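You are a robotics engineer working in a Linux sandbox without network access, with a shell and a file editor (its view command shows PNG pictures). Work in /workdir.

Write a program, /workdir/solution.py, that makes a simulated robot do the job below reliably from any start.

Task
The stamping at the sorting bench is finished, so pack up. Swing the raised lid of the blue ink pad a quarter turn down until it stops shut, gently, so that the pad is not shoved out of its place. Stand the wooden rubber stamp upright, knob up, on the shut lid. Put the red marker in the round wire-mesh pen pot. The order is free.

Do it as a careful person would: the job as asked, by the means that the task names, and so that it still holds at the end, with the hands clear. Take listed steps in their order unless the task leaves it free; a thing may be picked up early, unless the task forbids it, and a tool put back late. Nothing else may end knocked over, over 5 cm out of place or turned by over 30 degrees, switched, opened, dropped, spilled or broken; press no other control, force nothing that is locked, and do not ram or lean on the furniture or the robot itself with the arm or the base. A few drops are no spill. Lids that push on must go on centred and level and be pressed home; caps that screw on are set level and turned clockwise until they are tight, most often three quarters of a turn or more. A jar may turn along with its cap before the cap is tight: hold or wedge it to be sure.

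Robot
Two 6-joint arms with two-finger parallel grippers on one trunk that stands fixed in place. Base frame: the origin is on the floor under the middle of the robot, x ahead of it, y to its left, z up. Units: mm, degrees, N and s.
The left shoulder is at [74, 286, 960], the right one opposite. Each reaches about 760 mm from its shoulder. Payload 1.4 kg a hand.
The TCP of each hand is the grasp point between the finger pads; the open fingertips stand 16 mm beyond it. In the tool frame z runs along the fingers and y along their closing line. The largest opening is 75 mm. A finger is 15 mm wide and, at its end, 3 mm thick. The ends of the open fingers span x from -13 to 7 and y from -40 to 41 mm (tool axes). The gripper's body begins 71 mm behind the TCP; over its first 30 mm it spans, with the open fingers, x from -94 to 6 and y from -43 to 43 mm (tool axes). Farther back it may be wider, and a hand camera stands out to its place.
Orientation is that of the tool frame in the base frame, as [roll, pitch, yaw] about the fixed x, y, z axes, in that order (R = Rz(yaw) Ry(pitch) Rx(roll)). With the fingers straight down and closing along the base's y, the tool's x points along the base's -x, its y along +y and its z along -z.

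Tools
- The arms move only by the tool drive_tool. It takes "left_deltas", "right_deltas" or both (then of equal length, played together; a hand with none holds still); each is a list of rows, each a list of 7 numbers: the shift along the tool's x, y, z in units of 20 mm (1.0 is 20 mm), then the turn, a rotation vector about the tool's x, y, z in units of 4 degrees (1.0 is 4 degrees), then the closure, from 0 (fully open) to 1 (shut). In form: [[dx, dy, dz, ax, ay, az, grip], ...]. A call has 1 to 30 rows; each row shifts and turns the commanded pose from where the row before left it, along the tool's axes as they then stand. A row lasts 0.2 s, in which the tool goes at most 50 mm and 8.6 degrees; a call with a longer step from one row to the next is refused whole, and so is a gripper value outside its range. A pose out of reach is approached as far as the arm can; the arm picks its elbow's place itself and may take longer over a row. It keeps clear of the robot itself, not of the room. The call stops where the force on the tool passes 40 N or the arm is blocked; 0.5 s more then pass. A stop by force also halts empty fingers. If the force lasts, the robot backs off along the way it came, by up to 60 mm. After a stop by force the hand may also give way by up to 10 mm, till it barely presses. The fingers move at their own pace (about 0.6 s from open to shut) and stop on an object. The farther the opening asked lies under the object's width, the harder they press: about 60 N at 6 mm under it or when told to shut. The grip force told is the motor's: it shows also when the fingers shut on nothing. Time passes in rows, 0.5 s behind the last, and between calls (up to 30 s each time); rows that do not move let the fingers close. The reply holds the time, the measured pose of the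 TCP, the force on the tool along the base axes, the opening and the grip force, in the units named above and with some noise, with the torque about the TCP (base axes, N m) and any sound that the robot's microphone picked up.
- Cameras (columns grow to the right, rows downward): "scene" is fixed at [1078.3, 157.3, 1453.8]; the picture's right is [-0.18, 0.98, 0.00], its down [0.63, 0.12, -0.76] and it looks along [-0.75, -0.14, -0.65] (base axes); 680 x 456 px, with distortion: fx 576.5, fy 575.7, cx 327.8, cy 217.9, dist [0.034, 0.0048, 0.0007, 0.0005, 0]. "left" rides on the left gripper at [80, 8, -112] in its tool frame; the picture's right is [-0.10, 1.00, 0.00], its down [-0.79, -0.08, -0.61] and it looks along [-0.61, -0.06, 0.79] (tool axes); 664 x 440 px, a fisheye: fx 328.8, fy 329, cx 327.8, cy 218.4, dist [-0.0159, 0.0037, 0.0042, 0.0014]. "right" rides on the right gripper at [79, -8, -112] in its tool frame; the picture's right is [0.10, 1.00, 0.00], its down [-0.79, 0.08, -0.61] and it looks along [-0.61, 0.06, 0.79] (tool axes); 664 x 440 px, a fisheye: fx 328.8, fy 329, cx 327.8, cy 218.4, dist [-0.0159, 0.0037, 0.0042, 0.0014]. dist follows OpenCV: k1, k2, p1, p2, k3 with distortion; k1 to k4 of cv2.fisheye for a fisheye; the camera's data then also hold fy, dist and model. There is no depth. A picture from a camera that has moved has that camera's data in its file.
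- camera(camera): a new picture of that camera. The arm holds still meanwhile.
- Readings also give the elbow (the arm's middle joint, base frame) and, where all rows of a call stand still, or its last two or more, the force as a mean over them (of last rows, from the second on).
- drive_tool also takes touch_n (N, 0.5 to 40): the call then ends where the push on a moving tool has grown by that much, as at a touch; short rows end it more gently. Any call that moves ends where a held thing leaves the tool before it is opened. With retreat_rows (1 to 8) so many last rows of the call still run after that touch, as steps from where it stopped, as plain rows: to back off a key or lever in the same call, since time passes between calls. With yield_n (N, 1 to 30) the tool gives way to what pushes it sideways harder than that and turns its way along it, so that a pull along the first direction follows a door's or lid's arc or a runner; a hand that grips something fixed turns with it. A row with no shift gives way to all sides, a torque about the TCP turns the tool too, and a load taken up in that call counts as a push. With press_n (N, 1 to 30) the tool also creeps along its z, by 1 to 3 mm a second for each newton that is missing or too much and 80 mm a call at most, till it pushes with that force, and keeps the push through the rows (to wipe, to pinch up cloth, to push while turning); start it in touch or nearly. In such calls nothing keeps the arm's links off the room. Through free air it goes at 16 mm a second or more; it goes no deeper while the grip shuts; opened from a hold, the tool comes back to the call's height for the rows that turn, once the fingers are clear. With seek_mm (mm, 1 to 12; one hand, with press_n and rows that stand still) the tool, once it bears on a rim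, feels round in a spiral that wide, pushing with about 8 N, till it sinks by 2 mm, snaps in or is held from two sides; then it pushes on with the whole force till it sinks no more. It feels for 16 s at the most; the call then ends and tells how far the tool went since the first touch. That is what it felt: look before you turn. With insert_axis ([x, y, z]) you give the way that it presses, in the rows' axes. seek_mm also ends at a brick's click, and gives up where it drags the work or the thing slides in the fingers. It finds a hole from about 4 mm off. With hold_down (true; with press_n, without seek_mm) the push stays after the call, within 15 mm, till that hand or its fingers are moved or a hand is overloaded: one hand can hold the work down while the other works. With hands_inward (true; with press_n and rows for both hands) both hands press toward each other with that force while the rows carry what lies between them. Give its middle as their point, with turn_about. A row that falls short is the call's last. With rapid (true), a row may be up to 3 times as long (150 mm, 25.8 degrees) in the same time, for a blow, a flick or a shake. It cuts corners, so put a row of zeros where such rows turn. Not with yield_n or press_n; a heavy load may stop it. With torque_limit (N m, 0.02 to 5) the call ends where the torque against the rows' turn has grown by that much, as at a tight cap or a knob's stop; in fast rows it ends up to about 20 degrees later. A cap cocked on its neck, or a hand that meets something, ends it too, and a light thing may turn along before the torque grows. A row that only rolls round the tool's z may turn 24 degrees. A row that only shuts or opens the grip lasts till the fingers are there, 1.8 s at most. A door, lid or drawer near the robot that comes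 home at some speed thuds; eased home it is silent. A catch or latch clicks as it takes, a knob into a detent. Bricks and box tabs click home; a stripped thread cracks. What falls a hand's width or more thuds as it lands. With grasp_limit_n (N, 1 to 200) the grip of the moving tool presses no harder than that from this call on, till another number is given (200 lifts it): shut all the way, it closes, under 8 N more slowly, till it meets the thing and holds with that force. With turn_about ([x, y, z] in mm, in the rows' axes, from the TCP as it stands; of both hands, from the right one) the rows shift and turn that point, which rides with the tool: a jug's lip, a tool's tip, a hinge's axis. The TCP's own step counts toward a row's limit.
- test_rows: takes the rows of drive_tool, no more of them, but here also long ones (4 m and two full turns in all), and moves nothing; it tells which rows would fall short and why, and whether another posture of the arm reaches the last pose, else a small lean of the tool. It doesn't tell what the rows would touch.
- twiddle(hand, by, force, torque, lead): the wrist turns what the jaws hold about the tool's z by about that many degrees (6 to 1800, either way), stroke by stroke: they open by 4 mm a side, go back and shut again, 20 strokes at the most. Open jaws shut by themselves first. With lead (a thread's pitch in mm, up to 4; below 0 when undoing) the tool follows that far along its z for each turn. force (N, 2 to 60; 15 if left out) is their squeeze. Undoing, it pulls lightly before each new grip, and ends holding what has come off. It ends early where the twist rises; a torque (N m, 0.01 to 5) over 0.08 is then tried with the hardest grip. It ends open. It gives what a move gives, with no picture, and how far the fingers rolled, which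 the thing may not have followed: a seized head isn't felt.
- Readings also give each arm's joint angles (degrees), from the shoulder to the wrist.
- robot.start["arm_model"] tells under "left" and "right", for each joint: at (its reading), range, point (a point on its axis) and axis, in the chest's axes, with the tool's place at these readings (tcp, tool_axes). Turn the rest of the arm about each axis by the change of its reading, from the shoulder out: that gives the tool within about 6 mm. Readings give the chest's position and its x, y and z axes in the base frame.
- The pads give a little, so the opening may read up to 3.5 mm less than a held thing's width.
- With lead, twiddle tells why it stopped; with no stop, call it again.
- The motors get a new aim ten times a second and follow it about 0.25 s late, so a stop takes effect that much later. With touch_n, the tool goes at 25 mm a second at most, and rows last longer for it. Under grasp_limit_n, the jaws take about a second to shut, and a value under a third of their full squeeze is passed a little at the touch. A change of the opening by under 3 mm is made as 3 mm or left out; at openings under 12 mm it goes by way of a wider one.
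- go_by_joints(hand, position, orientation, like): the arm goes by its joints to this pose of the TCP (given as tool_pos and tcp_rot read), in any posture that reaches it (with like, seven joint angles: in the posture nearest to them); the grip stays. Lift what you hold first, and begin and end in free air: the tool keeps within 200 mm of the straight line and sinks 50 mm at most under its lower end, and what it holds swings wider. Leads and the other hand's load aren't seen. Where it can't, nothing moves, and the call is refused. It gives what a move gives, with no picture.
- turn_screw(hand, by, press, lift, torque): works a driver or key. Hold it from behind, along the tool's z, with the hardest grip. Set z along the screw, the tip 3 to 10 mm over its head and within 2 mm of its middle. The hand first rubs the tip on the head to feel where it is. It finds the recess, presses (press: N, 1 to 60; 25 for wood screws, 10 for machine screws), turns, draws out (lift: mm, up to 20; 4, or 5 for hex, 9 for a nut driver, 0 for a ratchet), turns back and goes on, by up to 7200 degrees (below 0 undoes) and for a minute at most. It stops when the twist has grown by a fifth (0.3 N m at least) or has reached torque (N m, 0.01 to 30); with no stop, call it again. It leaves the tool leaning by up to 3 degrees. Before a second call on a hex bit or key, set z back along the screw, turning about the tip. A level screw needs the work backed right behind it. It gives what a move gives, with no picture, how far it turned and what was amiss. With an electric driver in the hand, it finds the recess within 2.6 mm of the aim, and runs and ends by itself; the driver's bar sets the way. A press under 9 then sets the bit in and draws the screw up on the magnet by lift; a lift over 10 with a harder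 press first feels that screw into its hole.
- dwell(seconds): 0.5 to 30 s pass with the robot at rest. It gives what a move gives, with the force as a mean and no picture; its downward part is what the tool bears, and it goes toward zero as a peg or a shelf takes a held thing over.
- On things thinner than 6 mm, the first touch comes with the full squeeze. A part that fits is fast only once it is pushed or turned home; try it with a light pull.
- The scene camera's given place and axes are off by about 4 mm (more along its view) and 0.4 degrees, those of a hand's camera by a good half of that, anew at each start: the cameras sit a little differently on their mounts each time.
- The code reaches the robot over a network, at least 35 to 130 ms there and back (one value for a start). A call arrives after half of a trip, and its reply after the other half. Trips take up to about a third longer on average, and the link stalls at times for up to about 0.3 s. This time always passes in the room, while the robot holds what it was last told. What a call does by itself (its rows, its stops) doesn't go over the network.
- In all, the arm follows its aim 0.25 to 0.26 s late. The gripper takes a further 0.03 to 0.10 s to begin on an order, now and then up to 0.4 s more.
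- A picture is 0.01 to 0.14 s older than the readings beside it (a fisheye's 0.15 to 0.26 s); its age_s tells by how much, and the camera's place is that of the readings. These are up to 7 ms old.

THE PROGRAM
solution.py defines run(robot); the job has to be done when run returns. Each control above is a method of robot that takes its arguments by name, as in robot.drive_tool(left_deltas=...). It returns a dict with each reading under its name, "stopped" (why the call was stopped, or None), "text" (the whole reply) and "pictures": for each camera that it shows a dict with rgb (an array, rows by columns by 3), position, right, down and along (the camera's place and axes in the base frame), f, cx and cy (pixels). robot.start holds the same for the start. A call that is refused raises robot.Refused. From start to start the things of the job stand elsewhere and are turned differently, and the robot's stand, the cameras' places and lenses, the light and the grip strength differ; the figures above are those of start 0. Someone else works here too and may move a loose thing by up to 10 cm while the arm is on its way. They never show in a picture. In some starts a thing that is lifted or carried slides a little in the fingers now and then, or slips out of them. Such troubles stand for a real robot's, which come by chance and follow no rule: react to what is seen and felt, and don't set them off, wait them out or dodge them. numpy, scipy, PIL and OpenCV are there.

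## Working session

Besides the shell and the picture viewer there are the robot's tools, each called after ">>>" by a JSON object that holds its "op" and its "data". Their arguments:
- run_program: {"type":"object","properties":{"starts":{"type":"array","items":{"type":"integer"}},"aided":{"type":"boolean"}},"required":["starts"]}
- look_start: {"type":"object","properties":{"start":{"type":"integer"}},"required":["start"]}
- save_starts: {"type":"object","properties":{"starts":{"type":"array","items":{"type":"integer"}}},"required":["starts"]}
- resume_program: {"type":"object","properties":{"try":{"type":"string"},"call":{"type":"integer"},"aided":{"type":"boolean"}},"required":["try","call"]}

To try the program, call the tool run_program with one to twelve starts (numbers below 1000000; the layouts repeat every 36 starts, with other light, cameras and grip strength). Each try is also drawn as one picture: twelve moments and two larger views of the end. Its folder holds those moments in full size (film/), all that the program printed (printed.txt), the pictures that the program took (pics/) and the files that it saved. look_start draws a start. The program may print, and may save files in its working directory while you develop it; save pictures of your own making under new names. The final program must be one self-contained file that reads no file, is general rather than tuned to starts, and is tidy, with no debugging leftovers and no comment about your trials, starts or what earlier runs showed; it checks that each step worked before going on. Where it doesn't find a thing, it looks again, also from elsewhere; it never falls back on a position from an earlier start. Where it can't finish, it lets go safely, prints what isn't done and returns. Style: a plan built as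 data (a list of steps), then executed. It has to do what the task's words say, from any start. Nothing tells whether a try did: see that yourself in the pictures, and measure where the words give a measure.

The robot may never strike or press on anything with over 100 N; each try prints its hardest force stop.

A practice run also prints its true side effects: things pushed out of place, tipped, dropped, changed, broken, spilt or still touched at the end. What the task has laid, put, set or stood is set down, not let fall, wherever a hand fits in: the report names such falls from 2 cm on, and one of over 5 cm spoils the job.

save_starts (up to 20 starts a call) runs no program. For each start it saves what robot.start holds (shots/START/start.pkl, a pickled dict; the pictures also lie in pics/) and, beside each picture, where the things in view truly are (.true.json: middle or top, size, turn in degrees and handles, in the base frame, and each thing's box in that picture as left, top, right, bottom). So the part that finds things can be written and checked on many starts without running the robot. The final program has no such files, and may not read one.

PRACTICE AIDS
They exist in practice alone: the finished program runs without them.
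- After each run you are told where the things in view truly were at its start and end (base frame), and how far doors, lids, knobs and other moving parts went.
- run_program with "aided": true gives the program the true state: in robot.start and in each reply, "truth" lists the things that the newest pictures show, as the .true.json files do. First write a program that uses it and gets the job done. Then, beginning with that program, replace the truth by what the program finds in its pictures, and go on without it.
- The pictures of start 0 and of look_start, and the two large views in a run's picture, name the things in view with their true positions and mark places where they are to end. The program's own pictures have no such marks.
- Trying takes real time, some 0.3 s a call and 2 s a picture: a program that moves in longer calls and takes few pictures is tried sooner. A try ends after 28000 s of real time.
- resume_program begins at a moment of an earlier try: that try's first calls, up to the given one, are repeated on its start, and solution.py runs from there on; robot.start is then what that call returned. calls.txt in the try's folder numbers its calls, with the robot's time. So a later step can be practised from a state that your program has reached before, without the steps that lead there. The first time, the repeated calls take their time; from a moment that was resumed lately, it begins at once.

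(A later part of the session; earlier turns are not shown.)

```bash
cd /workdir; export OMP_NUM_THREADS=1 OPENBLAS_NUM_THREADS=1; python show.py 093:3002 moves 0 92 | cut -c1-230; python show.py 093:3002 finds 0 20 | cut -c1-230
```

```text
1 6.8 l 29 do/retire/travel [234.2, 507.7, 1021.7] lag [0.7, 0.9, 1.7] 0.7 F [3, 2, 1] w 75.0  
3 24.2 r 15 shut_lid/face/travel [492.4, -293.0, 885.7] lag [-2.2, -0.7, 2.4] 0.4 F [-8, 0, -1] w 75.0  
6 32.5 r 2 shut_lid/face/travel [515.5, -295.6, 850.3] lag [-2.4, 0.7, 1.7] 0.5 F [-9, 0, -1] w 75.0  
9 38.8 r 4 shut_lid/travel/grip [517.9, -296.1, 850.2] lag [0.0, 0.2, 1.6] 0.7 F [-1, 0, 1] w 0.0  
10 40.4 r 2 do/shut_lid/travel [536.0, -317.6, 845.5] lag [-0.7, 0.4, 3.0] 0.3 F [-10, 1, 0] w 0.0  
13 46.4 r 5 shut_lid/settle/settle [541.3, -317.9, 795.4] lag [3.5, -1.0, 7.0] 0.6 F [-4, 1, 3] w 0.0  
14 47.2 r 1 shut_lid/settle/settle [534.0, -316.7, 785.0] lag [0.1, -0.9, 0.6] 0.2 F [2, 0, 1] w 0.0  
15 47.9 r 1 shut_lid/settle/settle [534.4, -316.4, 785.5] lag [-2.8, -0.6, -5.4] 1.0 F [1, 0, -1] w 0.0  
16 48.7 r 1 shut_lid/settle/settle [534.8, -316.5, 787.0] lag [-5.4, -0.4, -9.8] 1.6 F [-2, 0, -1] w 0.0  
17 49.5 r 1 shut_lid/settle/settle [537.6, -316.5, 790.9] lag [-5.1, -0.2, -10.3] 1.6 F [-1, 0, -2] w 0.0  
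20 59.1 r 8 attempt/do/withdraw [540.7, -316.8, 864.4] lag [-2.0, -0.4, -8.8] 1.2 F [0, -1, -1] w 0.0  
21 63.2 r 15 do/retire/travel [232.7, -505.9, 1013.8] lag [-0.7, 1.0, -4.3] 0.8 F [0, 0, -4] w 0.0  
23 91.7 r 18 check_lid/overlook/travel [469.5, -189.1, 850.8] lag [1.0, -2.0, 2.7] 0.9 F [-9, -2, 0] w 75.0  
27 105.9 r 18 do/retire/travel [234.2, -505.4, 1010.0] lag [0.8, 1.5, -3.0] 0.4 F [1, 1, 0] w 75.0  
29 121.8 r 17 lead_pad/face/travel [452.2, -304.7, 873.0] lag [-3.5, -0.8, 1.7] 0.5 F [-9, 0, -1] w 75.0  
32 138.8 r 4 approach/travel/grip [453.9, -303.5, 873.7] lag [-1.8, 0.4, 2.4] 0.3 F [-4, -1, 0] w 27.9  
33 140.7 r 4 lead_pad/approach/travel [463.7, -296.7, 789.9] lag [2.2, 0.8, 4.9] 0.7 F [1, 0, 3] w 27.9  
36 146.3 r 3 approach/settle/settle [460.4, -299.9, 760.6] lag [-0.3, 1.6, 3.7] 0.1 F [1, 1, 0] w 27.9  
39 151.9 r 2 approach/lower/lower [460.1, -301.4, 751.5] lag [-2.1, 1.8, 2.6] 0.3 F [-3, 1, 2] w 27.9  
40 152.7 r 1 approach/lower/lower [461.1, -302.6, 745.9] lag [-2.6, 1.3, 2.6] 0.4 F [-3, -1, 2] w 27.9  
41 153.4 r 1 approach/lower/lower [461.3, -302.8, 742.1] lag [-3.5, 1.3, 2.6] 0.4 F [-5, 1, 3] w 27.9  
42 154.2 r 1 approach/lower/lower [462.9, -302.8, 740.2] lag [-2.8, 1.3, 3.7] 0.4 F [-4, 0, 3] w 27.9  
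43 155.0 r 1 approach/lower/lower [463.4, -303.1, 739.9] lag [-2.5, 1.1, 6.4] 0.4 F [-6, 1, 5] w 27.9  
44 155.8 r 1 approach/lower/lower [465.2, -302.7, 739.8] lag [-0.7, 1.6, 9.3] 0.1 F [-7, 1, 6] w 27.9  
45 156.5 r 1 approach/lower/lower [465.4, -302.7, 739.6] lag [-0.4, 1.6, 12.1] 0.1 F [-5, 0, 8] w 27.9  
46 157.3 r 1 approach/lower/lower [465.4, -302.7, 739.3] lag [-0.4, 1.7, 14.8] 0.1 F [-6, 0, 10] w 27.9  
47 158.3 r 2 approach/lower/lower [465.6, -302.6, 740.3] lag [-0.2, 1.9, 4.0] 0.1 F [-2, 0, 2] w 27.9  
48 159.1 r 1 do/raise_lid/lead_pad [465.9, -301.5, 740.7] lag [0.3, 1.2, 0.4] 0.3 F [4, 0, -1] w 27.9  
49 162.1 r 2 raise_lid/lead_pad/grip [466.2, -301.3, 740.8] lag [0.6, 1.4, 0.5] 0.3 F [2, 0, 1] w 2.5  
50 165.5 r 14 do/raise_lid/lead_pad [406.9, -268.9, 740.2] lag [9.5, -2.7, 2.9] 1.8 F [3, 0, -1] w 2.5  
51 167.0 r 2 do/raise_lid/lead_pad [407.3, -269.1, 740.2] lag [0.4, -0.1, 0.0] 0.1 F [0, 0, 0] w 2.5  
52 168.0 r 2 raise_lid/lead_pad/grip [407.3, -269.3, 740.3] lag [0.4, -0.3, 0.1] 0.2 F [0, -1, 0] w 17.7  
53 168.8 r 1 raise_lid/lead_pad/grip [407.3, -269.3, 740.3] lag [0.4, -0.3, 0.1] 0.2 F [0, -1, -1] w 17.7  
54 170.3 r 5 do/raise_lid/lead_pad [396.6, -264.5, 765.9] lag [0.2, -0.9, -1.9] 0.3 F [2, 0, -2] w 17.7  
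55 172.9 r 10 raise_lid/lead_pad/withdraw [394.3, -264.2, 854.8] lag [-2.1, -0.5, -5.0] 0.9 F [2, 0, -3] w 17.7  
56 176.6 r 13 do/retire/travel [233.1, -506.3, 1014.8] lag [-0.3, 0.6, -1.3] 0.4 F [-2, 4, -4] w 17.7  
58 186.7 r 30 lead_pad/face/travel [358.4, -330.5, 896.0] lag [-1.4, -1.8, 1.5] 0.7 F [-1, -1, 1] w 74.7  
59 188.6 r 7 lead_pad/face/travel [386.0, -289.4, 833.4] lag [-2.5, -0.9, 0.0] 0.7 F [-5, 0, 2] w 74.7  
62 197.5 r 4 approach/travel/grip [386.7, -289.3, 834.1] lag [-1.8, -0.8, 0.7] 0.5 F [-2, 0, 1] w 27.9  
63 199.2 r 3 lead_pad/approach/travel [405.4, -243.2, 787.9] lag [2.0, 0.2, 5.2] 0.8 F [2, -2, 2] w 27.9  
66 203.8 r 3 approach/settle/settle [400.6, -244.1, 756.3] lag [-1.2, -0.2, 1.8] 0.5 F [-2, 0, 1] w 27.9  
67 204.6 r 1 approach/settle/settle [403.9, -243.9, 757.2] lag [-0.7, -0.7, -0.8] 0.7 F [1, -1, -1] w 27.9  
70 209.0 r 2 approach/lower/lower [406.5, -243.9, 753.6] lag [1.9, -0.7, 3.6] 0.5 F [0, -1, 2] w 27.9  
71 210.0 r 2 approach/lower/lower [406.2, -243.8, 747.1] lag [1.6, -0.6, 4.1] 0.4 F [-1, -1, 2] w 27.9  
72 210.8 r 1 approach/lower/lower [406.1, -243.5, 742.7] lag [2.9, -0.4, 4.5] 0.6 F [0, -1, 3] w 27.9  
73 211.5 r 1 approach/lower/lower [406.3, -243.4, 740.5] lag [4.5, -0.3, 5.6] 0.8 F [1, -1, 4] w 27.9  
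74 212.3 r 1 approach/lower/lower [407.3, -243.0, 739.9] lag [6.9, 0.1, 8.0] 1.4 F [0, -1, 6] w 27.9  
75 213.1 r 1 approach/lower/lower [408.5, -242.6, 739.6] lag [8.1, 0.6, 10.7] 1.8 F [-2, -1, 6] w 27.6  
76 213.9 r 1 approach/lower/lower [411.0, -241.7, 738.9] lag [10.6, 1.6, 12.9] 2.6 F [-4, 0, 10] w 27.6  
77 214.6 r 1 approach/lower/lower [413.3, -240.5, 738.7] lag [12.9, 2.9, 15.7] 3.5 F [-5, -1, 10] w 27.6  
78 215.8 r 3 approach/lower/lower [411.7, -241.4, 739.7] lag [11.3, 2.0, 4.0] 3.0 F [1, 1, 0] w 27.9  
79 216.8 r 2 do/raise_lid/lead_pad [412.2, -241.8, 740.1] lag [0.5, -0.3, 0.4] 0.3 F [1, 0, 0] w 27.9  
80 218.4 r 2 raise_lid/lead_pad/grip [413.1, -241.0, 740.9] lag [1.4, 0.5, 1.2] 0.7 F [2, 0, -1] w 1.9  
81 224.8 r 29 do/raise_lid/lead_pad [456.0, -214.0, 772.8] lag [2.2, -0.8, 4.1] 0.9 F [-4, -5, 2] w 1.6  
82 225.5 r 1 do/raise_lid/lead_pad [455.9, -214.4, 772.9] lag [-0.1, -0.3, 0.1] 0.0 F [-2, -1, -1] w 1.6  
83 226.7 r 2 raise_lid/lead_pad/grip [457.3, -214.1, 773.8] lag [1.3, 0.0, 1.0] 0.2 F [-2, -2, 1] w 17.7  
84 227.5 r 1 raise_lid/lead_pad/grip [457.4, -214.0, 773.8] lag [1.4, 0.1, 1.0] 0.2 F [-2, -2, 0] w 17.7  
85 229.0 r 5 do/raise_lid/lead_pad [454.1, -188.8, 791.6] lag [2.2, -0.4, 4.1] 0.5 F [-8, -8, 3] w 17.7  
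86 230.4 r 4 raise_lid/lead_pad/withdraw [453.6, -189.7, 815.8] lag [1.7, -1.2, -3.7] 0.4 F [5, 4, -3] w 17.7  
87 231.8 r 4 do/retire/withdraw [451.7, -190.9, 847.5] lag [-0.2, -2.3, -4.0] 0.9 F [6, 5, -2] w 17.7  
88 238.8 r 30 do/retire/travel [284.8, -435.6, 976.5] lag [1.9, -0.4, -0.5] 0.6 F [4, -2, 2] w 17.7  
89 241.6 r 11 do/retire/travel [233.8, -506.7, 1013.3] lag [0.4, 0.2, -1.7] 0.4 F [0, 1, -3] w 17.7  
2 scene do/locate any None share None -> ('OPEN_PAD', [538, -245, 728], 1.7, 'tilt', 0.1, 'sag', 0.0) off None {'OPEN_PAD': 1.7} 
2 scene do/locate any None share None -> ('POT', [352, 124, 722], 2.27, 'tilt', 0.2, 'sag', 0.0) off None {'POT': 2.27} 
2 scene do/locate any None share None -> ('MARKER', [521, 58, 727], 2.63, 'tilt', 0.0, 'sag', 0.0) off None {'MARKER': 2.63} 
2 scene do/locate any None share None -> ('STAMP', [373, -170, 740], 2.77, 'tilt', 0.1, 'sag', 0.0) off None {'STAMP': 2.77} 
4 scene look/glance any None share None -> ('POT', [353, 124, 722], 2.32, 'tilt', 0.2, 'sag', 0.1) off None {'POT': 2.32} 
4 scene look/glance again POT share 1.0 -> ('POT', [353, 124, 722], 2.32, 'tilt', 0.2, 'sag', 0.1) off 2 {} 
4 scene look/glance any None share None -> ('MARKER', [520, 58, 727], 2.66, 'tilt', 0.0, 'sag', 0.0) off None {'MARKER': 2.66} 
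4 scene look/glance again MARKER share 1.0 -> ('MARKER', [520, 58, 727], 2.66, 'tilt', 0.0, 'sag', 0.0) off 0 {} 
4 scene look/glance any None share None -> ('STAMP', [373, -170, 740], 2.82, 'tilt', 0.0, 'sag', 0.0) off None {'STAMP': 2.82} 
4 scene look/glance again STAMP share 1.0 -> ('STAMP', [373, -170, 740], 2.82, 'tilt', 0.0, 'sag', 0.0) off 0 {} 
5 right shut_lid/look any None share None -> ('OPEN_PAD', [546, -249, 728], 1.74, 'tilt', 2.0, 'sag', 0.3) off None {'SHUT_PAD': 0.43, 'OPEN_PAD': 1.74, 'FLAT_PAD': 0.71} 
5 right shut_lid/look again OPEN_PAD share 1.0 -> ('OPEN_PAD', [546, -249, 728], 1.74, 'tilt', 2.0, 'sag', 0.3) off 12 {} 
7 scene confirm/glance any None share None -> ('POT', [352, 125, 722], 2.3, 'tilt', 0.2, 'sag', -0.0) off None {'POT': 2.3} 
7 scene confirm/glance again POT share 1.0 -> ('POT', [352, 125, 722], 2.3, 'tilt', 0.2, 'sag', -0.0) off 1 {} 
7 scene confirm/glance any None share None -> ('MARKER', [520, 58, 727], 2.68, 'tilt', 0.0, 'sag', 0.1) off None {'MARKER': 2.68} 
7 scene confirm/glance again MARKER share 1.0 -> ('MARKER', [520, 58, 727], 2.68, 'tilt', 0.0, 'sag', 0.1) off 1 {} 
7 scene confirm/glance any None share None -> ('STAMP', [372, -170, 740], 2.79, 'tilt', 0.1, 'sag', 0.0) off None {'STAMP': 2.79} 
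7 scene confirm/glance again STAMP share 1.0 -> ('STAMP', [372, -170, 740], 2.79, 'tilt', 0.1, 'sag', 0.0) off 0 {} 
8 right shut_lid/confirm any None share None -> ('OPEN_PAD', [544, -251, 728], 1.77, 'tilt', 0.3, 'sag', -1.1) off None {'OPEN_PAD': 1.77} 
8 right shut_lid/confirm again OPEN_PAD share 1.0 -> ('OPEN_PAD', [544, -251, 728], 1.77, 'tilt', 0.3, 'sag', -1.1) off 2 {} 
11 scene confirm/glance any None share None -> ('POT', [353, 124, 722], 2.3, 'tilt', 0.2, 'sag', 0.0) off None {'POT': 2.3} 
11 scene confirm/glance again POT share 1.0 -> ('POT', [353, 124, 722], 2.3, 'tilt', 0.2, 'sag', 0.0) off 1 {} 
11 scene confirm/glance any None share None -> ('MARKER', [520, 58, 727], 2.66, 'tilt', 0.0, 'sag', 0.0) off None {'MARKER': 2.66} 
11 scene confirm/glance again MARKER share 1.0 -> ('MARKER', [520, 58, 727], 2.66, 'tilt', 0.0, 'sag', 0.0) off 1 {} 
11 scene confirm/glance any None share None -> ('STAMP', [373, -170, 740], 2.8, 'tilt', 0.0, 'sag', 0.0) off None {'STAMP': 2.8} 
11 scene confirm/glance again STAMP share 1.0 -> ('STAMP', [373, -170, 740], 2.8, 'tilt', 0.0, 'sag', 0.0) off 0 {} 
12 right shut_lid/confirm any None share None -> ('OPEN_PAD', [545, -249, 728], 1.77, 'tilt', 0.7, 'sag', -1.1) off None {'OPEN_PAD': 1.77} 
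12 right shut_lid/confirm again OPEN_PAD share 0.9 -> ('OPEN_PAD', [545, -249, 728], 1.77, 'tilt', 0.7, 'sag', -1.1) off 2 {} 
18 scene confirm/glance any None share None -> ('POT', [352, 125, 722], 2.28, 'tilt', 0.2, 'sag', -0.0) off None {'POT': 2.28} 
18 scene confirm/glance again POT share 1.0 -> ('POT', [352, 125, 722], 2.28, 'tilt', 0.2, 'sag', -0.0) off 1 {} 
18 scene confirm/glance any None share None -> ('MARKER', [521, 58, 727], 2.62, 'tilt', 0.0, 'sag', 0.0) off None {'MARKER': 2.62} 
18 scene confirm/glance again MARKER share 1.0 -> ('MARKER', [521, 58, 727], 2.62, 'tilt', 0.0, 'sag', 0.0) off 0 {} 
18 scene confirm/glance any None share None -> ('STAMP', [373, -170, 740], 2.8, 'tilt', 0.0, 'sag', -0.0) off None {'STAMP': 2.8} 
18 scene confirm/glance again STAMP share 1.0 -> ('STAMP', [373, -170, 740], 2.8, 'tilt', 0.0, 'sag', -0.0) off 0 {} 
19 right shut_lid/confirm any None share None -> ('OPEN_PAD', [514, -232, 728], 0.79, 'tilt', 2.8, 'sag', 0.9) off None {'OPEN_PAD': 0.4, 'LEANING_PAD': 0.79} 
19 right shut_lid/confirm again OPEN_PAD share 1.0 -> None off None {} 
```

```bash
cd /workdir; cat src/e_plan.py
```

```text
# ---------------------------------------------------------------- planning

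BENCH, BARRED = "bench", 1000.0
CLUTTER_HEIGHT, ROUTE_LIFTS = 70.0, (0, 25, 55, 95, 150)
ROBOT_FRONT = np.array([450 * Y, -450 * Y, 250 * X])
PUSH_RADIUS, PUSH_START = 52.0, OPEN_PAD.lid_angle + 42
RAISE_ANGLES, IN_PLACE = np.linspace(180, 80, 19), 18.0
# Places on a flat lid's low walls (x, y in the pad's frame), each wall's heading, and how far it may pivot in a pinch.
LID_WALLS = np.array([*product([-34, 0, 34], [106], [0], [6, 11]), *product([-53.5, 53.5], [82], [90], [0])])
GOAL, ENTRY = 0, 1


class Things(dict):
    """The last sighting of each thing, by name."""

    def __missing__(self, name):
        raise Setback(f"the {name} was not found")


class Area:
    """The convex hull of points, seen from above."""

    def __init__(self, points):
        self.edges = ConvexHull(np.vstack(points)[:, :2]).equations

    def beyond(self, points):
        return (points[..., :2] @ self.edges[:, :2].T + self.edges[:, 2]).max(-1)


def heading_of(direction):
    return np.degrees(np.arctan2(direction[1], direction[0]))


def tip_depth(axes):
    """How far the fingertips reach below the TCP."""
    return -(axes[..., 2, :] @ (FINGERTIP * [1, 0, 1]).T).min(-1)


def tips_at(points, axes):
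    """Tool poses with the fingertips' ends over the points, and their lowest corners level with them."""
    return Pose(points - axes @ [0, 0, 16.0] * [1, 1, 0] + tip_depth(axes)[..., None] * Z, axes)


def push_stances(bearing, hinge):
    """The choices for the tool's axes, each with a shift along the hinge, and a cost for each."""
    swing, pitch, roll, shift = grid(range(-60, 61, 20), range(0, 61, 10), range(-90, 91, 30), [0, -34, 34])
    cost = np.square(pitch / 45) + np.square(swing / 120) + np.square(roll / 120) + abs(shift) / 3
    return Pose(np.outer(shift, hinge), hand_axes(bearing + swing, pitch, roll)), cost


def best_of(plans):
    """The first item of each plan is its cost."""
    return min(plans, key=lambda plan: plan[0], default=[np.inf])


def cheapest(plans, what):
    plan = best_of(plans)
    if plan[0] >= BARRED:
        raise Setback(f"there is no free way to {what}")
    return plan[1:]


class Planner:
    """Rates an arm's poses by how near they come to its joints' ends, to the things around and to what has failed."""

    def __init__(self, arm, things, other_arm=()):
        self.arm, self.things = arm, things
        self.robot = TRUNK + [Ball(ball[:3], ball[3] + 8) for ball in other_arm]
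        seen = [*things.values(), arm.load.origin] if arm.load else things.values()
        corners = [thing.place + (thing.shape.span + 40) * turn(Z, range(0, 360, 45)) @ X for thing in seen]
        self.among_things, self.uncluttered = Area(corners or [ROBOT_FRONT]), Area([*corners, ROBOT_FRONT])

    def clearance(self, balls, but=()):
        points = balls[..., :3]
        gaps = [solid.distance(points) for solid in self.robot]
        if BENCH not in but:
            gaps.append(points[..., 2] - BENCH_Z)
        for name, thing in self.things.items():
            if name not in but:
                gaps += [solid.distance(thing.pose.inner(points)) for solid in thing.shape.solids]
        return (np.min(gaps, axis=0) - balls[..., 3]).min(-1)

    def trespass(self, balls):
        """How deep balls dip into the clutter that may stand beyond the things of the job."""
        depths = np.minimum(self.uncluttered.beyond(balls), BENCH_Z + CLUTTER_HEIGHT - balls[..., 2])
        return np.maximum(depths + balls[..., 3], 0).max(-1)

    def crowding(self, poses, opening, touching=(), load=None):
        """A cost for how near each pose comes to anything. Only fingertips and load may near what is named."""
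        hand, links = self.arm.linkage.balls(self.arm.linkage.inverse(self.arm.as_read(poses))[0], opening)
        held = (load.shape.name,) if load else ()
        gaps = [self.clearance(hand[:, :2 * TIP_BALLS], (*touching, *held)),
                self.clearance(hand[:, 2 * TIP_BALLS:], held),
                self.clearance(links[:, 4:], held),
                np.linalg.norm(links[..., :3] - hand[:, -1:, :3], axis=-1).min(-1) - links[0, 0, 3] - hand[0, -1, 3]]
        if load:
            gaps.append(self.clearance(carried(poses, load.balls), (*touching, *held)))
        cost = np.square(np.maximum(28 - np.array(gaps), 0) / 12).sum(0) + np.square(self.trespass(hand) / 15)
        return cost + BARRED * (np.min(gaps, axis=0) < 1)

    def strain(self, poses, opening, touching=(), load=None):
        """The whole cost of each pose, BARRED or more where it won't do. A load is best kept over the bench."""
        slack = self.arm.linkage.inverse(self.arm.as_read(poses))[1]
        cost, able = np.square(np.maximum(16 - slack, 0) / 7) + BARRED * (slack < 1.5), slack > -1
        cost[~able] += BARRED
        shunned = sum(price * (np.linalg.norm(poses.axes - axes, axis=(-2, -1)) < 0.45)
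                      for axes, price in self.arm.shunned)
        cost += np.maximum(shunned - 1, 0)
        if load:
            cost += np.square(np.maximum(self.among_things.beyond(carried(poses, load.balls).mean(-2)) + 30, 0) / 30)
        if able.any():
            cost[able] += self.crowding(poses[able], opening, touching, load)
        return cost

    def route(self, end, opening):
        """A fine path to a pose: up, across (straight or by the joints) and down, as low as is safe.
        On the way across the hand trails below its aim, so that part needs the most room."""
        start, linkage, shares = self.arm.pose, self.arm.linkage, np.linspace(0, 1, 25)
        options = []
        for rise, fall, by_joints in product(ROUTE_LIFTS, ROUTE_LIFTS, (False, True)):
            a, b = self.arm.eased(start.shifted(rise * Z)), end.shifted(fall * Z)
            first, last = linkage.inverse(Pose.join(a, b))[0]
            across = linkage.forward(first + np.outer(shares, last - first))[0] if by_joints else a.toward(b, shares)
            path = Pose.join(start.toward(a, shares[:-1:4]), across, b.toward(end, shares[4::4]))
            costs = self.strain(path, opening, (), self.arm.load)
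            gone, left = (separation(path, pose) for pose in (start, end))
            excess = costs - np.maximum(costs[0] * (gone < 90), costs[-1] * (left < 12))
            if abs(np.diff(linkage.inverse(path)[0], axis=0)).max() < 25:
                risk = min(self.crowding(across, opening, (), self.arm.load).max(), 10)
                options.append((2 * excess.max() + 12 * risk + (rise + fall) / 60 + 0.4 * by_joints, path))
        return cheapest(options, f"move the {self.arm.side} hand")[0]

    def vantage(self, near, thing):
        """The cost and the pose, close to the one given and with its axes, from which the hand sees a thing best.
        A thing that has just been missed is looked for from elsewhere."""
        x, y, z = grid(np.arange(-140, 141, 20), np.arange(-140, 141, 20), np.arange(0, 121, 20))
        opening = self.arm.width if self.arm.load else OPEN
        poses, lens = near.shifted(np.column_stack([x, y, z])), self.arm.lens(opening, self.arm.load)
        lens.blind = cv2.dilate(lens.blind.astype(np.uint8), np.ones((31, 31))) > 0
        outline = thing.pose.outer(thing.shape.template(thing.pose.inner((near @ lens.camera).at), 12).points)
        points = poses.inverse().outer(outline)
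        seen = lens.sees(points) & ~CROSSBEAM.covers((poses @ lens.camera).at[:, None], outline, False)
        sight = lens.camera.inner(points.mean(1))
        cost = np.interp(seen.mean(1), [0, 0.6, 1], [25, 3.2, 0])
        cost += 3 * (1 - unit(sight)[:, 2]) + np.maximum(185 - np.linalg.norm(sight, axis=1), 0) / 25
        way = np.linalg.norm(poses.at - self.arm.pose.at, axis=1)
        cost += (np.hypot(x, y) + z) / 100 + way / 500 + 12 * (thing.score == 0) * (way < 70)
        best = np.argsort(cost)[:400]
        cost = cost[best] + self.strain(poses[best], opening, (), self.arm.load)
        return cost.min(), poses[best[cost.argmin()]]

    def without_lid(self):
        return Planner(self.arm, {**self.things, Pad.name: self.things[Pad.name]._replace(shape=SHUT_PAD)})

    def push(self):
        """The cost and the stance of the best way to swing the lid shut."""
        pad = self.things[Pad.name]
        stances, cost = push_stances(heading_of(pad.place - self.arm.base), pad.pose.axes[:, 0])
        path = push_path(pad.pose, stances, np.linspace(PUSH_START, 0, 6))
        cost += self.without_lid().strain(path, 0, (Pad.name, BENCH)).max(1) + self.strain(path[:, 0], 0, (Pad.name,))
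        cost += self.strain(path[:, 0].shifted(50 * Z), 0)
        flanks = FLANKS @ np.swapaxes(stances.axes, 1, 2)
        overhang = np.max(flanks @ -pad.pose.axes[:, 1] / np.maximum(flanks[..., 2], 1), axis=1)
        cost += 1.5 * np.square(np.maximum(overhang, 0))
        return cost.min(), stances[cost.argmin()]

    def lead(self, paths, cost, opening, lid_angles, goal, sink):
        """The best of the tool's paths that hold the lid, while the pad is led to a goal in its own frame.
        Its cost, the path, the first opening and the goal. The path's end sinks, to bear the pad onto the bench."""
        pad, touching = self.things[Pad.name].pose, (Pad.name, BENCH)
        pads = ORIGIN.toward(goal.pose, np.linspace(0, 1, len(paths.at)))
        paths = pads[:, None] @ paths
        cost = cost + self.strain(pad @ paths[0], opening, touching)
        cost += self.strain(pad @ paths[0].shifted(40 * Z), opening)
        cost += self.without_lid().strain(pad @ paths[3::3], 0, touching).max(0)
        cost += np.minimum(self.without_lid().strain(pad @ paths[-1].backed(30), 0, touching), 15)
        lids = pads @ with_lid(lid_angles) @ Pose(Pad.WIDTH * Y)
        gaps = self.clearance(np.hstack([carried(pad @ frames, Pad.balls) for frames in (pads, lids)]), touching)
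        path = paths[:, cost.argmin()].shifted(np.outer(ramp(np.linspace(0, 1, len(pads.at)), 0.65, 0.9), -sink * Z))
        return cost.min() + BARRED * (gaps.min() < min(gaps[0] - 1, 4)), path, opening, goal

    # Below, home is the pose at which the pad is to end, in the frame that it has now.

    def foresee(self, leads, sequel, home):
        """The best of some leads, counting the cost of what has to follow each."""
        pad, best = self.things[Pad.name].pose, (np.inf,)
        for cost, path, opening, goal in sorted(leads, key=lambda lead: lead[0]):
            if cost < min(best[0] - 10, BARRED):
                later = Planner(self.arm, {**self.things, Pad.name: goal._replace(pose=pad @ goal.pose)})
                best = best_of([best, (cost + sequel(later, goal.pose.inverse() @ home), path, opening, goal)])
        return best

    def raise_lid(self, home):
        """The best way to stand a flat lid up. Where the wrist couldn't follow it round, the pad swivels meanwhile."""
        paths, cost = raise_paths()
        leads = [self.lead(paths, cost + abs(yaw) / 5, 28.0, RAISE_ANGLES, Sighting(OPEN_PAD, slid(0, 0, yaw)), 15)
                 for yaw in range(-80, 81, 10)]
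        return self.foresee(leads, Planner.cost_to_go, home)

    def raise_or_slide(self, home):
        """The same, unless it is better first to slide the flat pad to where that is easier."""
        pad, (paths, cost), direct = self.things[Pad.name].pose, raise_paths(), self.raise_lid(home)
        if direct[0] < 80:
            return direct
        goals = [slid(*slide) for slide in product([-40, 0, 40], [-80, -40, 0, 40], [-40, 0, 40])]
        pinches = paths[[0] * len(RAISE_ANGLES)]
        leads = [self.lead(pinches, cost + separation(goal, ORIGIN) / 4, 28.0, 180, Sighting(FLAT_PAD, goal), 3)
                 for goal in goals if self.among_things.beyond((pad @ goal).at) < -60]
        return best_of([direct, self.foresee(leads, lambda later, home: later.raise_lid(home)[0], home)])

    def move_pad(self, goal):
        """The best way to lead the pad by the top of its upright lid, leant forward so that it can't fall back."""
        x, flip, pitch = grid([-30, 0, 30], [0, 180], range(-35, 51, 5))
        lids = with_lid(np.interp(range(19), [0, 6], [85, 76]))
        pinches = tips_at(np.outer(x, X) + lids[0].outer([0, 92, 4]), turn(X, 5) @ hand_axes(flip, pitch))
        paths, cost = (lids @ lids[0].inverse())[:, None] @ pinches, np.square(pitch / 35) + abs(x) / 30
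        return self.lead(paths, cost, 50.0, 80, Sighting(OPEN_PAD, goal), 9)

    def cost_to_go(self, home):
        return min(15 + self.move_pad(home)[0], 3 * astray(home)) if astray(home) > IN_PLACE else 0

    def move_pad_home(self, home):
        """All the way, or a part of it where that is easier."""
        stops = [ORIGIN.toward(home, [0.5])[0], Pose(home.at), Pose(np.zeros(3), home.axes)]
        leads = [self.move_pad(stop) for stop in [home, *(stop for stop in stops if astray(stop) > IN_PLACE)]]
        return self.foresee(leads, Planner.cost_to_go, home)

    def set_down(self, errand, load, as_held=False):
        """The cost and the number of the best of an errand's goals for a load, or of those that need little turning."""
        goals, entries, cost = errand.goals(self.things)
        hands = goals @ load.pose.inverse()
        if errand.target != BENCH:
            cost = cost + BARRED * (hands.axes[:, 2] @ self.arm.camera.axes[:, 2] > np.sin(np.radians(errand.gaze)))
        if as_held:
            turns = angle_between(hands, self.arm.pose)
            cost = cost + np.square(turns / 20) + BARRED * (turns > 40)
        cost = cost + self.strain(entries @ load.pose.inverse(), errand.free, (errand.target,), load)
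        able = cost < BARRED
        if able.any():
            cost[able] += self.strain(hands[able], errand.free, (errand.target, BENCH), load)
            cost[able] += self.strain(hands[able].backed(45), errand.free, (errand.name,)) / 2
            cost[able] += angle_between(goals[able], load.origin.pose) / 120
        return cost.min(), cost.argmin()

    def carry(self, errand):
        """The cost of the best way to run an errand, the number of its grasp, and the opening to come with."""
        thing, best = self.things[errand.name], (np.inf, 0, OPEN)
        grasps, grasp_cost = errand.grasps(thing.pose)
        for opening, extra in zip(errand.openings, (0, 5)):
            cost = grasp_cost + extra + self.strain(grasps, opening, (errand.name, BENCH))
            cost += self.strain(grasps.shifted(45 * Z), opening, (errand.name,))
            for i in np.argsort(cost)[:120]:
                if cost[i] >= min(best[0] - 1, BARRED):
                    break
                held = grasps[i].inverse() @ thing.pose
                best = min(best, (cost[i] + self.set_down(errand, Load(thing, held, held))[0], i, opening))
        return best


def slid(x, y, swivel):
    return Pose([x, y, 0], turn(Z, swivel))


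def astray(home):
    """How far the pad is from its home, in mm; a degree counts for more."""
    return max(np.linalg.norm(home.at), 1.5 * angle_between(home, ORIGIN))


def push_path(pad, stances, angles):
    """Tool poses that take the shut fingertips over the back of the lid, for each stance and lid angle."""
    angles = np.radians(angles)[:, None]
    arc = pad.outer([0, Pad.HALF_WIDTH, Pad.TOP] + PUSH_RADIUS * (np.sin(angles) * Z - np.cos(angles) * Y))
    return tips_at(arc + stances.at[..., None, :], stances.axes[..., None, :, :])


def with_lid(angles):
    """The frame that rides with the lid, in the pad's frame. While the lid lies flat, the two are one."""
    hinge = Pose([0, Pad.HALF_WIDTH, Pad.HINGE_Z])
    return hinge @ Pose(np.zeros(3), turn(X, 180 - np.asarray(angles, float))) @ hinge.inverse()


def raise_paths():
    """Tool poses in the pad's frame that take a pinched wall of the lid round the hinge, and a cost for each path."""
    wall, flip, pitch = grid(range(len(LID_WALLS)), [0, 180], range(-45, 51, 5))
    x, y, heading, pivot = LID_WALLS[wall.astype(int)].T
    pinches = tips_at(np.outer(x, X) + np.outer(y, Y) + Z, hand_axes(heading + flip, pitch))
    tips = with_lid(RAISE_ANGLES).outer(pinches.outer(16 * Z))
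    axes = with_lid(np.maximum(RAISE_ANGLES[:, None], RAISE_ANGLES[-1] + pivot)).axes @ pinches.axes
    return Pose(tips - 16 * axes[..., 2], axes), np.square(pitch / 35) + pivot / 2 + 15 * (heading > 0)


# The choices for taking a thing: tool poses and a cost for each.

def stamp_grasps(stamp):
    """Round the knob and square to the stem, a little deep; no deeper than the bench lets the fingertips go."""
    heading, pitch = grid(range(0, 360, 15), range(-30, 61, 10))
    axes, knob = hand_axes(heading, pitch), stamp.outer(Stamp.KNOB)
    at = knob + 4 * axes[:, :, 2] + 7 * axes[:, :, 0]
    at[:, 2] = np.maximum(at[:, 2], BENCH_Z + 1 + tip_depth(axes))
    skew = abs(axes[:, :, 1] @ stamp.axes[:, 2])
    return Pose(at, axes), np.square(pitch / 45) + (pitch < 0) + 40 * np.square(skew) + BARRED * (skew > 0.25)


def marker_grasps(marker):
    """Across the barrel near either end, with the fingertips on the bench."""
    along, pitch, flip = grid([24, 34, 44, 78, 112], np.arange(-40, 41, 5), [0, 180])
    axes = hand_axes(heading_of(marker.axes[:, 2]) + flip, pitch)
    at = marker.outer(np.outer(along, Z)) - 11 * axes[:, :, 2]
    at[:, 2] = BENCH_Z + tip_depth(axes)
    return Pose(at, axes), np.square(pitch / 45) + np.minimum(abs(along - 34) / 30, 1)


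# The choices for setting it down: its poses there, those from which it is lowered, and a cost for each.

def on_lid(things):
    """The stamp upright on the lid, best in its middle and with the block along the pad."""
    x, y, yaw = grid([0, -20, 20], [0, -11, 11], range(0, 360, 15))
    goals = things[Pad.name].pose @ Pose(np.outer(x, X) + np.outer(y, Y) + Pad.TOP * Z, turn(Z, yaw))
    return goals, goals.shifted(25 * Z), (3 + abs(y)) * np.square(np.sin(np.radians(yaw))) + np.hypot(x, 2 * y)


def in_pot(things):
    """The marker on the pot's floor, either end down and near upright; it enters by the middle of the rim."""
    lean, bearing, spin, flip = grid([0, 9, 18], range(0, 360, 45), range(0, 360, 15), [0, 1])
    lean, bearing, spin, flip = (column[(lean > 0) | (bearing == 0)] for column in (lean, bearing, spin, flip))
    pot, axes = things[Pot.name].pose.at, turn(Z, bearing) @ turn(Y, lean) @ turn(Z, spin)
    ends = Pose(np.outer(flip, Z) * Marker.LENGTH, turn(X, 180 * flip))
    feet = pot + 4 * Z - axes[:, :, 2] * [1, 1, 0] * Pot.HEIGHT / 2
    return Pose(feet, axes) @ ends, Pose(pot + (Pot.HEIGHT + 24) * Z, axes) @ ends, np.square(lean / 14)


def on_bench(things, origin, near):
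    """A thing as it lay but shifted and turned, on the bench between the other things, best near a given place."""
    places = [origin.place] + [thing.place for name, thing in things.items() if name != origin.shape.name]
    between = [(a + b + c) / 3 for a, b, c in combinations_with_replacement(places, 3)]
    spots = np.array([origin.place, *between]) * [1, 1, 0]
    spot, yaw = grid(range(len(spots)), range(0, 360, 45))
    spots = spots[spot.astype(int)]
    goals = Pose(spots, turn(Z, yaw)) @ origin.pose.shifted(-origin.place * [1, 1, 0])
    return goals, goals.shifted(35 * Z), np.hypot(*(spots - near)[:, :2].T) / 50


# How a thing is taken and where it goes; how far up the hand's camera may gaze and still see that place;
# the openings to take it (usually, and in a tight spot) and to let it go; its width in the grip;
# and how it may lie once it has been handled.
Errand = namedtuple("Errand", "name grasps target goals gaze openings free width forms")
MARKER_TO_POT = Errand(Marker.name, marker_grasps, Pot.name, in_pot, -20, (44.0, 28.0), 36.0, (8.0, 19.0), [MARKER])
STAMP_TO_LID = Errand(Stamp.name, stamp_grasps, Pad.name, on_lid, 16, (66.0, 50.0), 56.0, (24.0, 37.0),
                      [STAMP, STAMP_ON_SIDE, STAMP_ON_END])
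ERRANDS = {errand.name: errand for errand in (MARKER_TO_POT, STAMP_TO_LID)}
```

```bash
cd /workdir; export OMP_NUM_THREADS=1 OPENBLAS_NUM_THREADS=1; python show.py 093:3002 finds 20 96 | grep -i pad | cut -c1-230; python show.py 093:3002 views "[11,18,19,28,57,90]" 0.75; cat replay.py
```

```text
22 scene check_lid/locate any None share None -> ('FLAT_PAD', [468, -187, 728], 1.44, 'tilt', 0.1, 'sag', 0.0) off None {'SHUT_PAD': 1.21, 'OPEN_PAD': 1.14, 'FLAT_PAD': 1.44} 
25 right check_lid/look any None share None -> ('FLAT_PAD', [471, -192, 728], 1.72, 'tilt', 1.4, 'sag', -5.1) off None {'SHUT_PAD': 1.49, 'OPEN_PAD': 1.43, 'FLAT_PAD': 1.72} 
25 right check_lid/look again FLAT_PAD share 0.99 -> ('FLAT_PAD', [471, -192, 728], 1.72, 'tilt', 1.4, 'sag', -5.1) off 9 {} 
26 scene locate/glance any None share None -> ('FLAT_PAD', [471, -189, 728], 1.25, 'tilt', 0.0, 'sag', 0.1) off None {'FLAT_PAD': 1.25} 
26 scene locate/glance again FLAT_PAD share 0.68 -> ('FLAT_PAD', [471, -189, 728], 1.25, 'tilt', 0.0, 'sag', 0.1) off 8 {} 
28 scene raise_lid/pad_home any None share None -> ('FLAT_PAD', [468, -187, 728], 1.4, 'tilt', 0.1, 'sag', 0.0) off None {'FLAT_PAD': 1.4} 
28 scene raise_lid/pad_home again FLAT_PAD share 1.0 -> ('FLAT_PAD', [468, -187, 728], 1.4, 'tilt', 0.1, 'sag', 0.0) off 9 {} 
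31 right lead_pad/look any None share None -> ('FLAT_PAD', [477, -185, 728], 1.84, 'tilt', 2.3, 'sag', 3.5) off None {'SHUT_PAD': 1.5, 'OPEN_PAD': 1.36, 'FLAT_PAD': 1.84} 
31 right lead_pad/look again FLAT_PAD share 1.0 -> ('FLAT_PAD', [477, -185, 728], 1.84, 'tilt', 2.3, 'sag', 3.5) off 10 {} 
31 right lead_pad/look any None share None -> ('STAMP', [384, -161, 740], 2.34, 'tilt', 0.0, 'sag', 0.0) off None {'STAMP': 2.34} 
31 right lead_pad/look again STAMP share 0.91 -> ('STAMP', [384, -161, 740], 2.34, 'tilt', 0.0, 'sag', 0.0) off 18 {} 
35 right approach/confirm any None share None -> ('FLAT_PAD', [478, -188, 728], 1.69, 'tilt', 1.3, 'sag', 0.2) off None {'FLAT_PAD': 1.69} 
35 right approach/confirm again FLAT_PAD share 0.98 -> ('FLAT_PAD', [478, -188, 728], 1.69, 'tilt', 1.3, 'sag', 0.2) off 3 {} 
38 right approach/confirm any None share None -> ('FLAT_PAD', [479, -191, 728], 1.76, 'tilt', 0.3, 'sag', -0.6) off None {'FLAT_PAD': 1.76} 
38 right approach/confirm again FLAT_PAD share 0.94 -> ('FLAT_PAD', [479, -191, 728], 1.76, 'tilt', 0.3, 'sag', -0.6) off 3 {} 
57 scene raise_lid/pad_home any None share None -> ('FLAT_PAD', [491, -185, 728], 1.71, 'tilt', 0.1, 'sag', 0.0) off None {'FLAT_PAD': 1.71} 
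57 scene raise_lid/pad_home again FLAT_PAD share 1.0 -> ('FLAT_PAD', [491, -185, 728], 1.71, 'tilt', 0.1, 'sag', 0.0) off 15 {} 
61 right lead_pad/look any None share None -> ('FLAT_PAD', [495, -188, 728], 1.43, 'tilt', 2.0, 'sag', -1.1) off None {'SHUT_PAD': 1.8, 'OPEN_PAD': 0.78, 'FLAT_PAD': 1.43} 
61 right lead_pad/look again FLAT_PAD share 1.0 -> ('FLAT_PAD', [495, -188, 728], 1.43, 'tilt', 2.0, 'sag', -1.1) off 17 {} 
61 right lead_pad/look any None share None -> ('STAMP', [380, -166, 740], 1.89, 'tilt', 0.1, 'sag', 0.0) off None {'STAMP': 1.89} 
61 right lead_pad/look again STAMP share 0.94 -> ('STAMP', [380, -166, 740], 1.89, 'tilt', 0.1, 'sag', 0.0) off 8 {} 
65 right approach/confirm any None share None -> ('FLAT_PAD', [489, -188, 728], 1.09, 'tilt', 1.8, 'sag', 5.3) off None {'FLAT_PAD': 1.09} 
65 right approach/confirm again FLAT_PAD share 0.99 -> ('FLAT_PAD', [489, -188, 728], 1.09, 'tilt', 1.8, 'sag', 5.3) off 8 {} 
69 right approach/confirm any None share None -> ('FLAT_PAD', [492, -190, 728], 0.9, 'tilt', 3.2, 'sag', 4.0) off None {'FLAT_PAD': 0.9} 
69 right approach/confirm again FLAT_PAD share 0.93 -> ('FLAT_PAD', [492, -190, 728], 0.9, 'tilt', 3.2, 'sag', 4.0) off 6 {} 
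90 scene restore_pad/pad_home any None share None -> ('OPEN_PAD', [511, -183, 728], 1.29, 'tilt', 0.0, 'sag', 0.1) off None {'OPEN_PAD': 1.29} 
90 scene restore_pad/pad_home again OPEN_PAD share 1.0 -> ('OPEN_PAD', [511, -183, 728], 1.29, 'tilt', 0.0, 'sag', 0.1) off 17 {} 
91 scene restore_pad/pad_home any None share None -> ('OPEN_PAD', [510, -183, 728], 1.29, 'tilt', 0.0, 'sag', 0.0) off None {'OPEN_PAD': 1.29} 
91 scene restore_pad/pad_home again OPEN_PAD share 1.0 -> ('OPEN_PAD', [510, -183, 728], 1.29, 'tilt', 0.0, 'sag', 0.0) off 17 {} 
92 scene restore_pad/pad_home any None share None -> ('OPEN_PAD', [511, -183, 728], 1.32, 'tilt', 0.0, 'sag', 0.0) off None {'OPEN_PAD': 1.32} 
92 scene restore_pad/pad_home again OPEN_PAD share 1.0 -> ('OPEN_PAD', [511, -183, 728], 1.32, 'tilt', 0.0, 'sag', 0.0) off 17 {} 
95 right shut_lid/look any None share None -> ('OPEN_PAD', [515, -187, 728], 1.45, 'tilt', 3.2, 'sag', 1.0) off None {'SHUT_PAD': 0.32, 'OPEN_PAD': 1.45, 'FLAT_PAD': 0.61} 
95 right shut_lid/look again OPEN_PAD share 1.0 -> ('OPEN_PAD', [515, -187, 728], 1.45, 'tilt', 3.2, 'sag', 1.0) off 25 {} 
[11, 18, 19, 28, 57, 90]
"""state(RUN:START, n): a Job as it stood after call n"""
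from show import *
class Fake:
    def __init__(s, i): s.start = pickle.load(open(f'/workdir/shots/{i%36}/start.pkl','rb')); s.Refused = ValueError
def state(run, n):
    L = load(run); job = Job(Fake(int(run.split(':')[1])))
    e = ([e for e in L['views'] if e['n'] > n] + L['views'][-1:])[0]
    for k, s in e['things'].items(): job.things[k] = sg(s)
    for a in job.arms:
        d = e['arms'][a.side]; a.tilt, a.sag, a.reading, a.width, a.angles = d['tilt'], d['sag'], Pose(*d['reading']), d['width'], d['angles']
        if d['load']: a.load = Load(Sighting(getattr(lib, d['load'][0]), ORIGIN), Pose(*d['load'][2]), Pose(*d['load'][1]))
        ms = [m for m in L['moves'] if m['side'] == a.side and m['n'] <= n]
        if ms:
            m = ms[-1]; a.read({f'{a.side}_tcp_rot': m['rot'], f'{a.side}_tool_pos': m['pos'], f'{a.side}_joint angles': m['q'], f'{a.side}_gripper_width': m['w'], f'{a.side}_contact_force': m['F']}); a.aim = Pose(*m['aim']); job.last = a if m['n'] == n else getattr(job, 'last', a)
    job.arm = job.last
    return job
```

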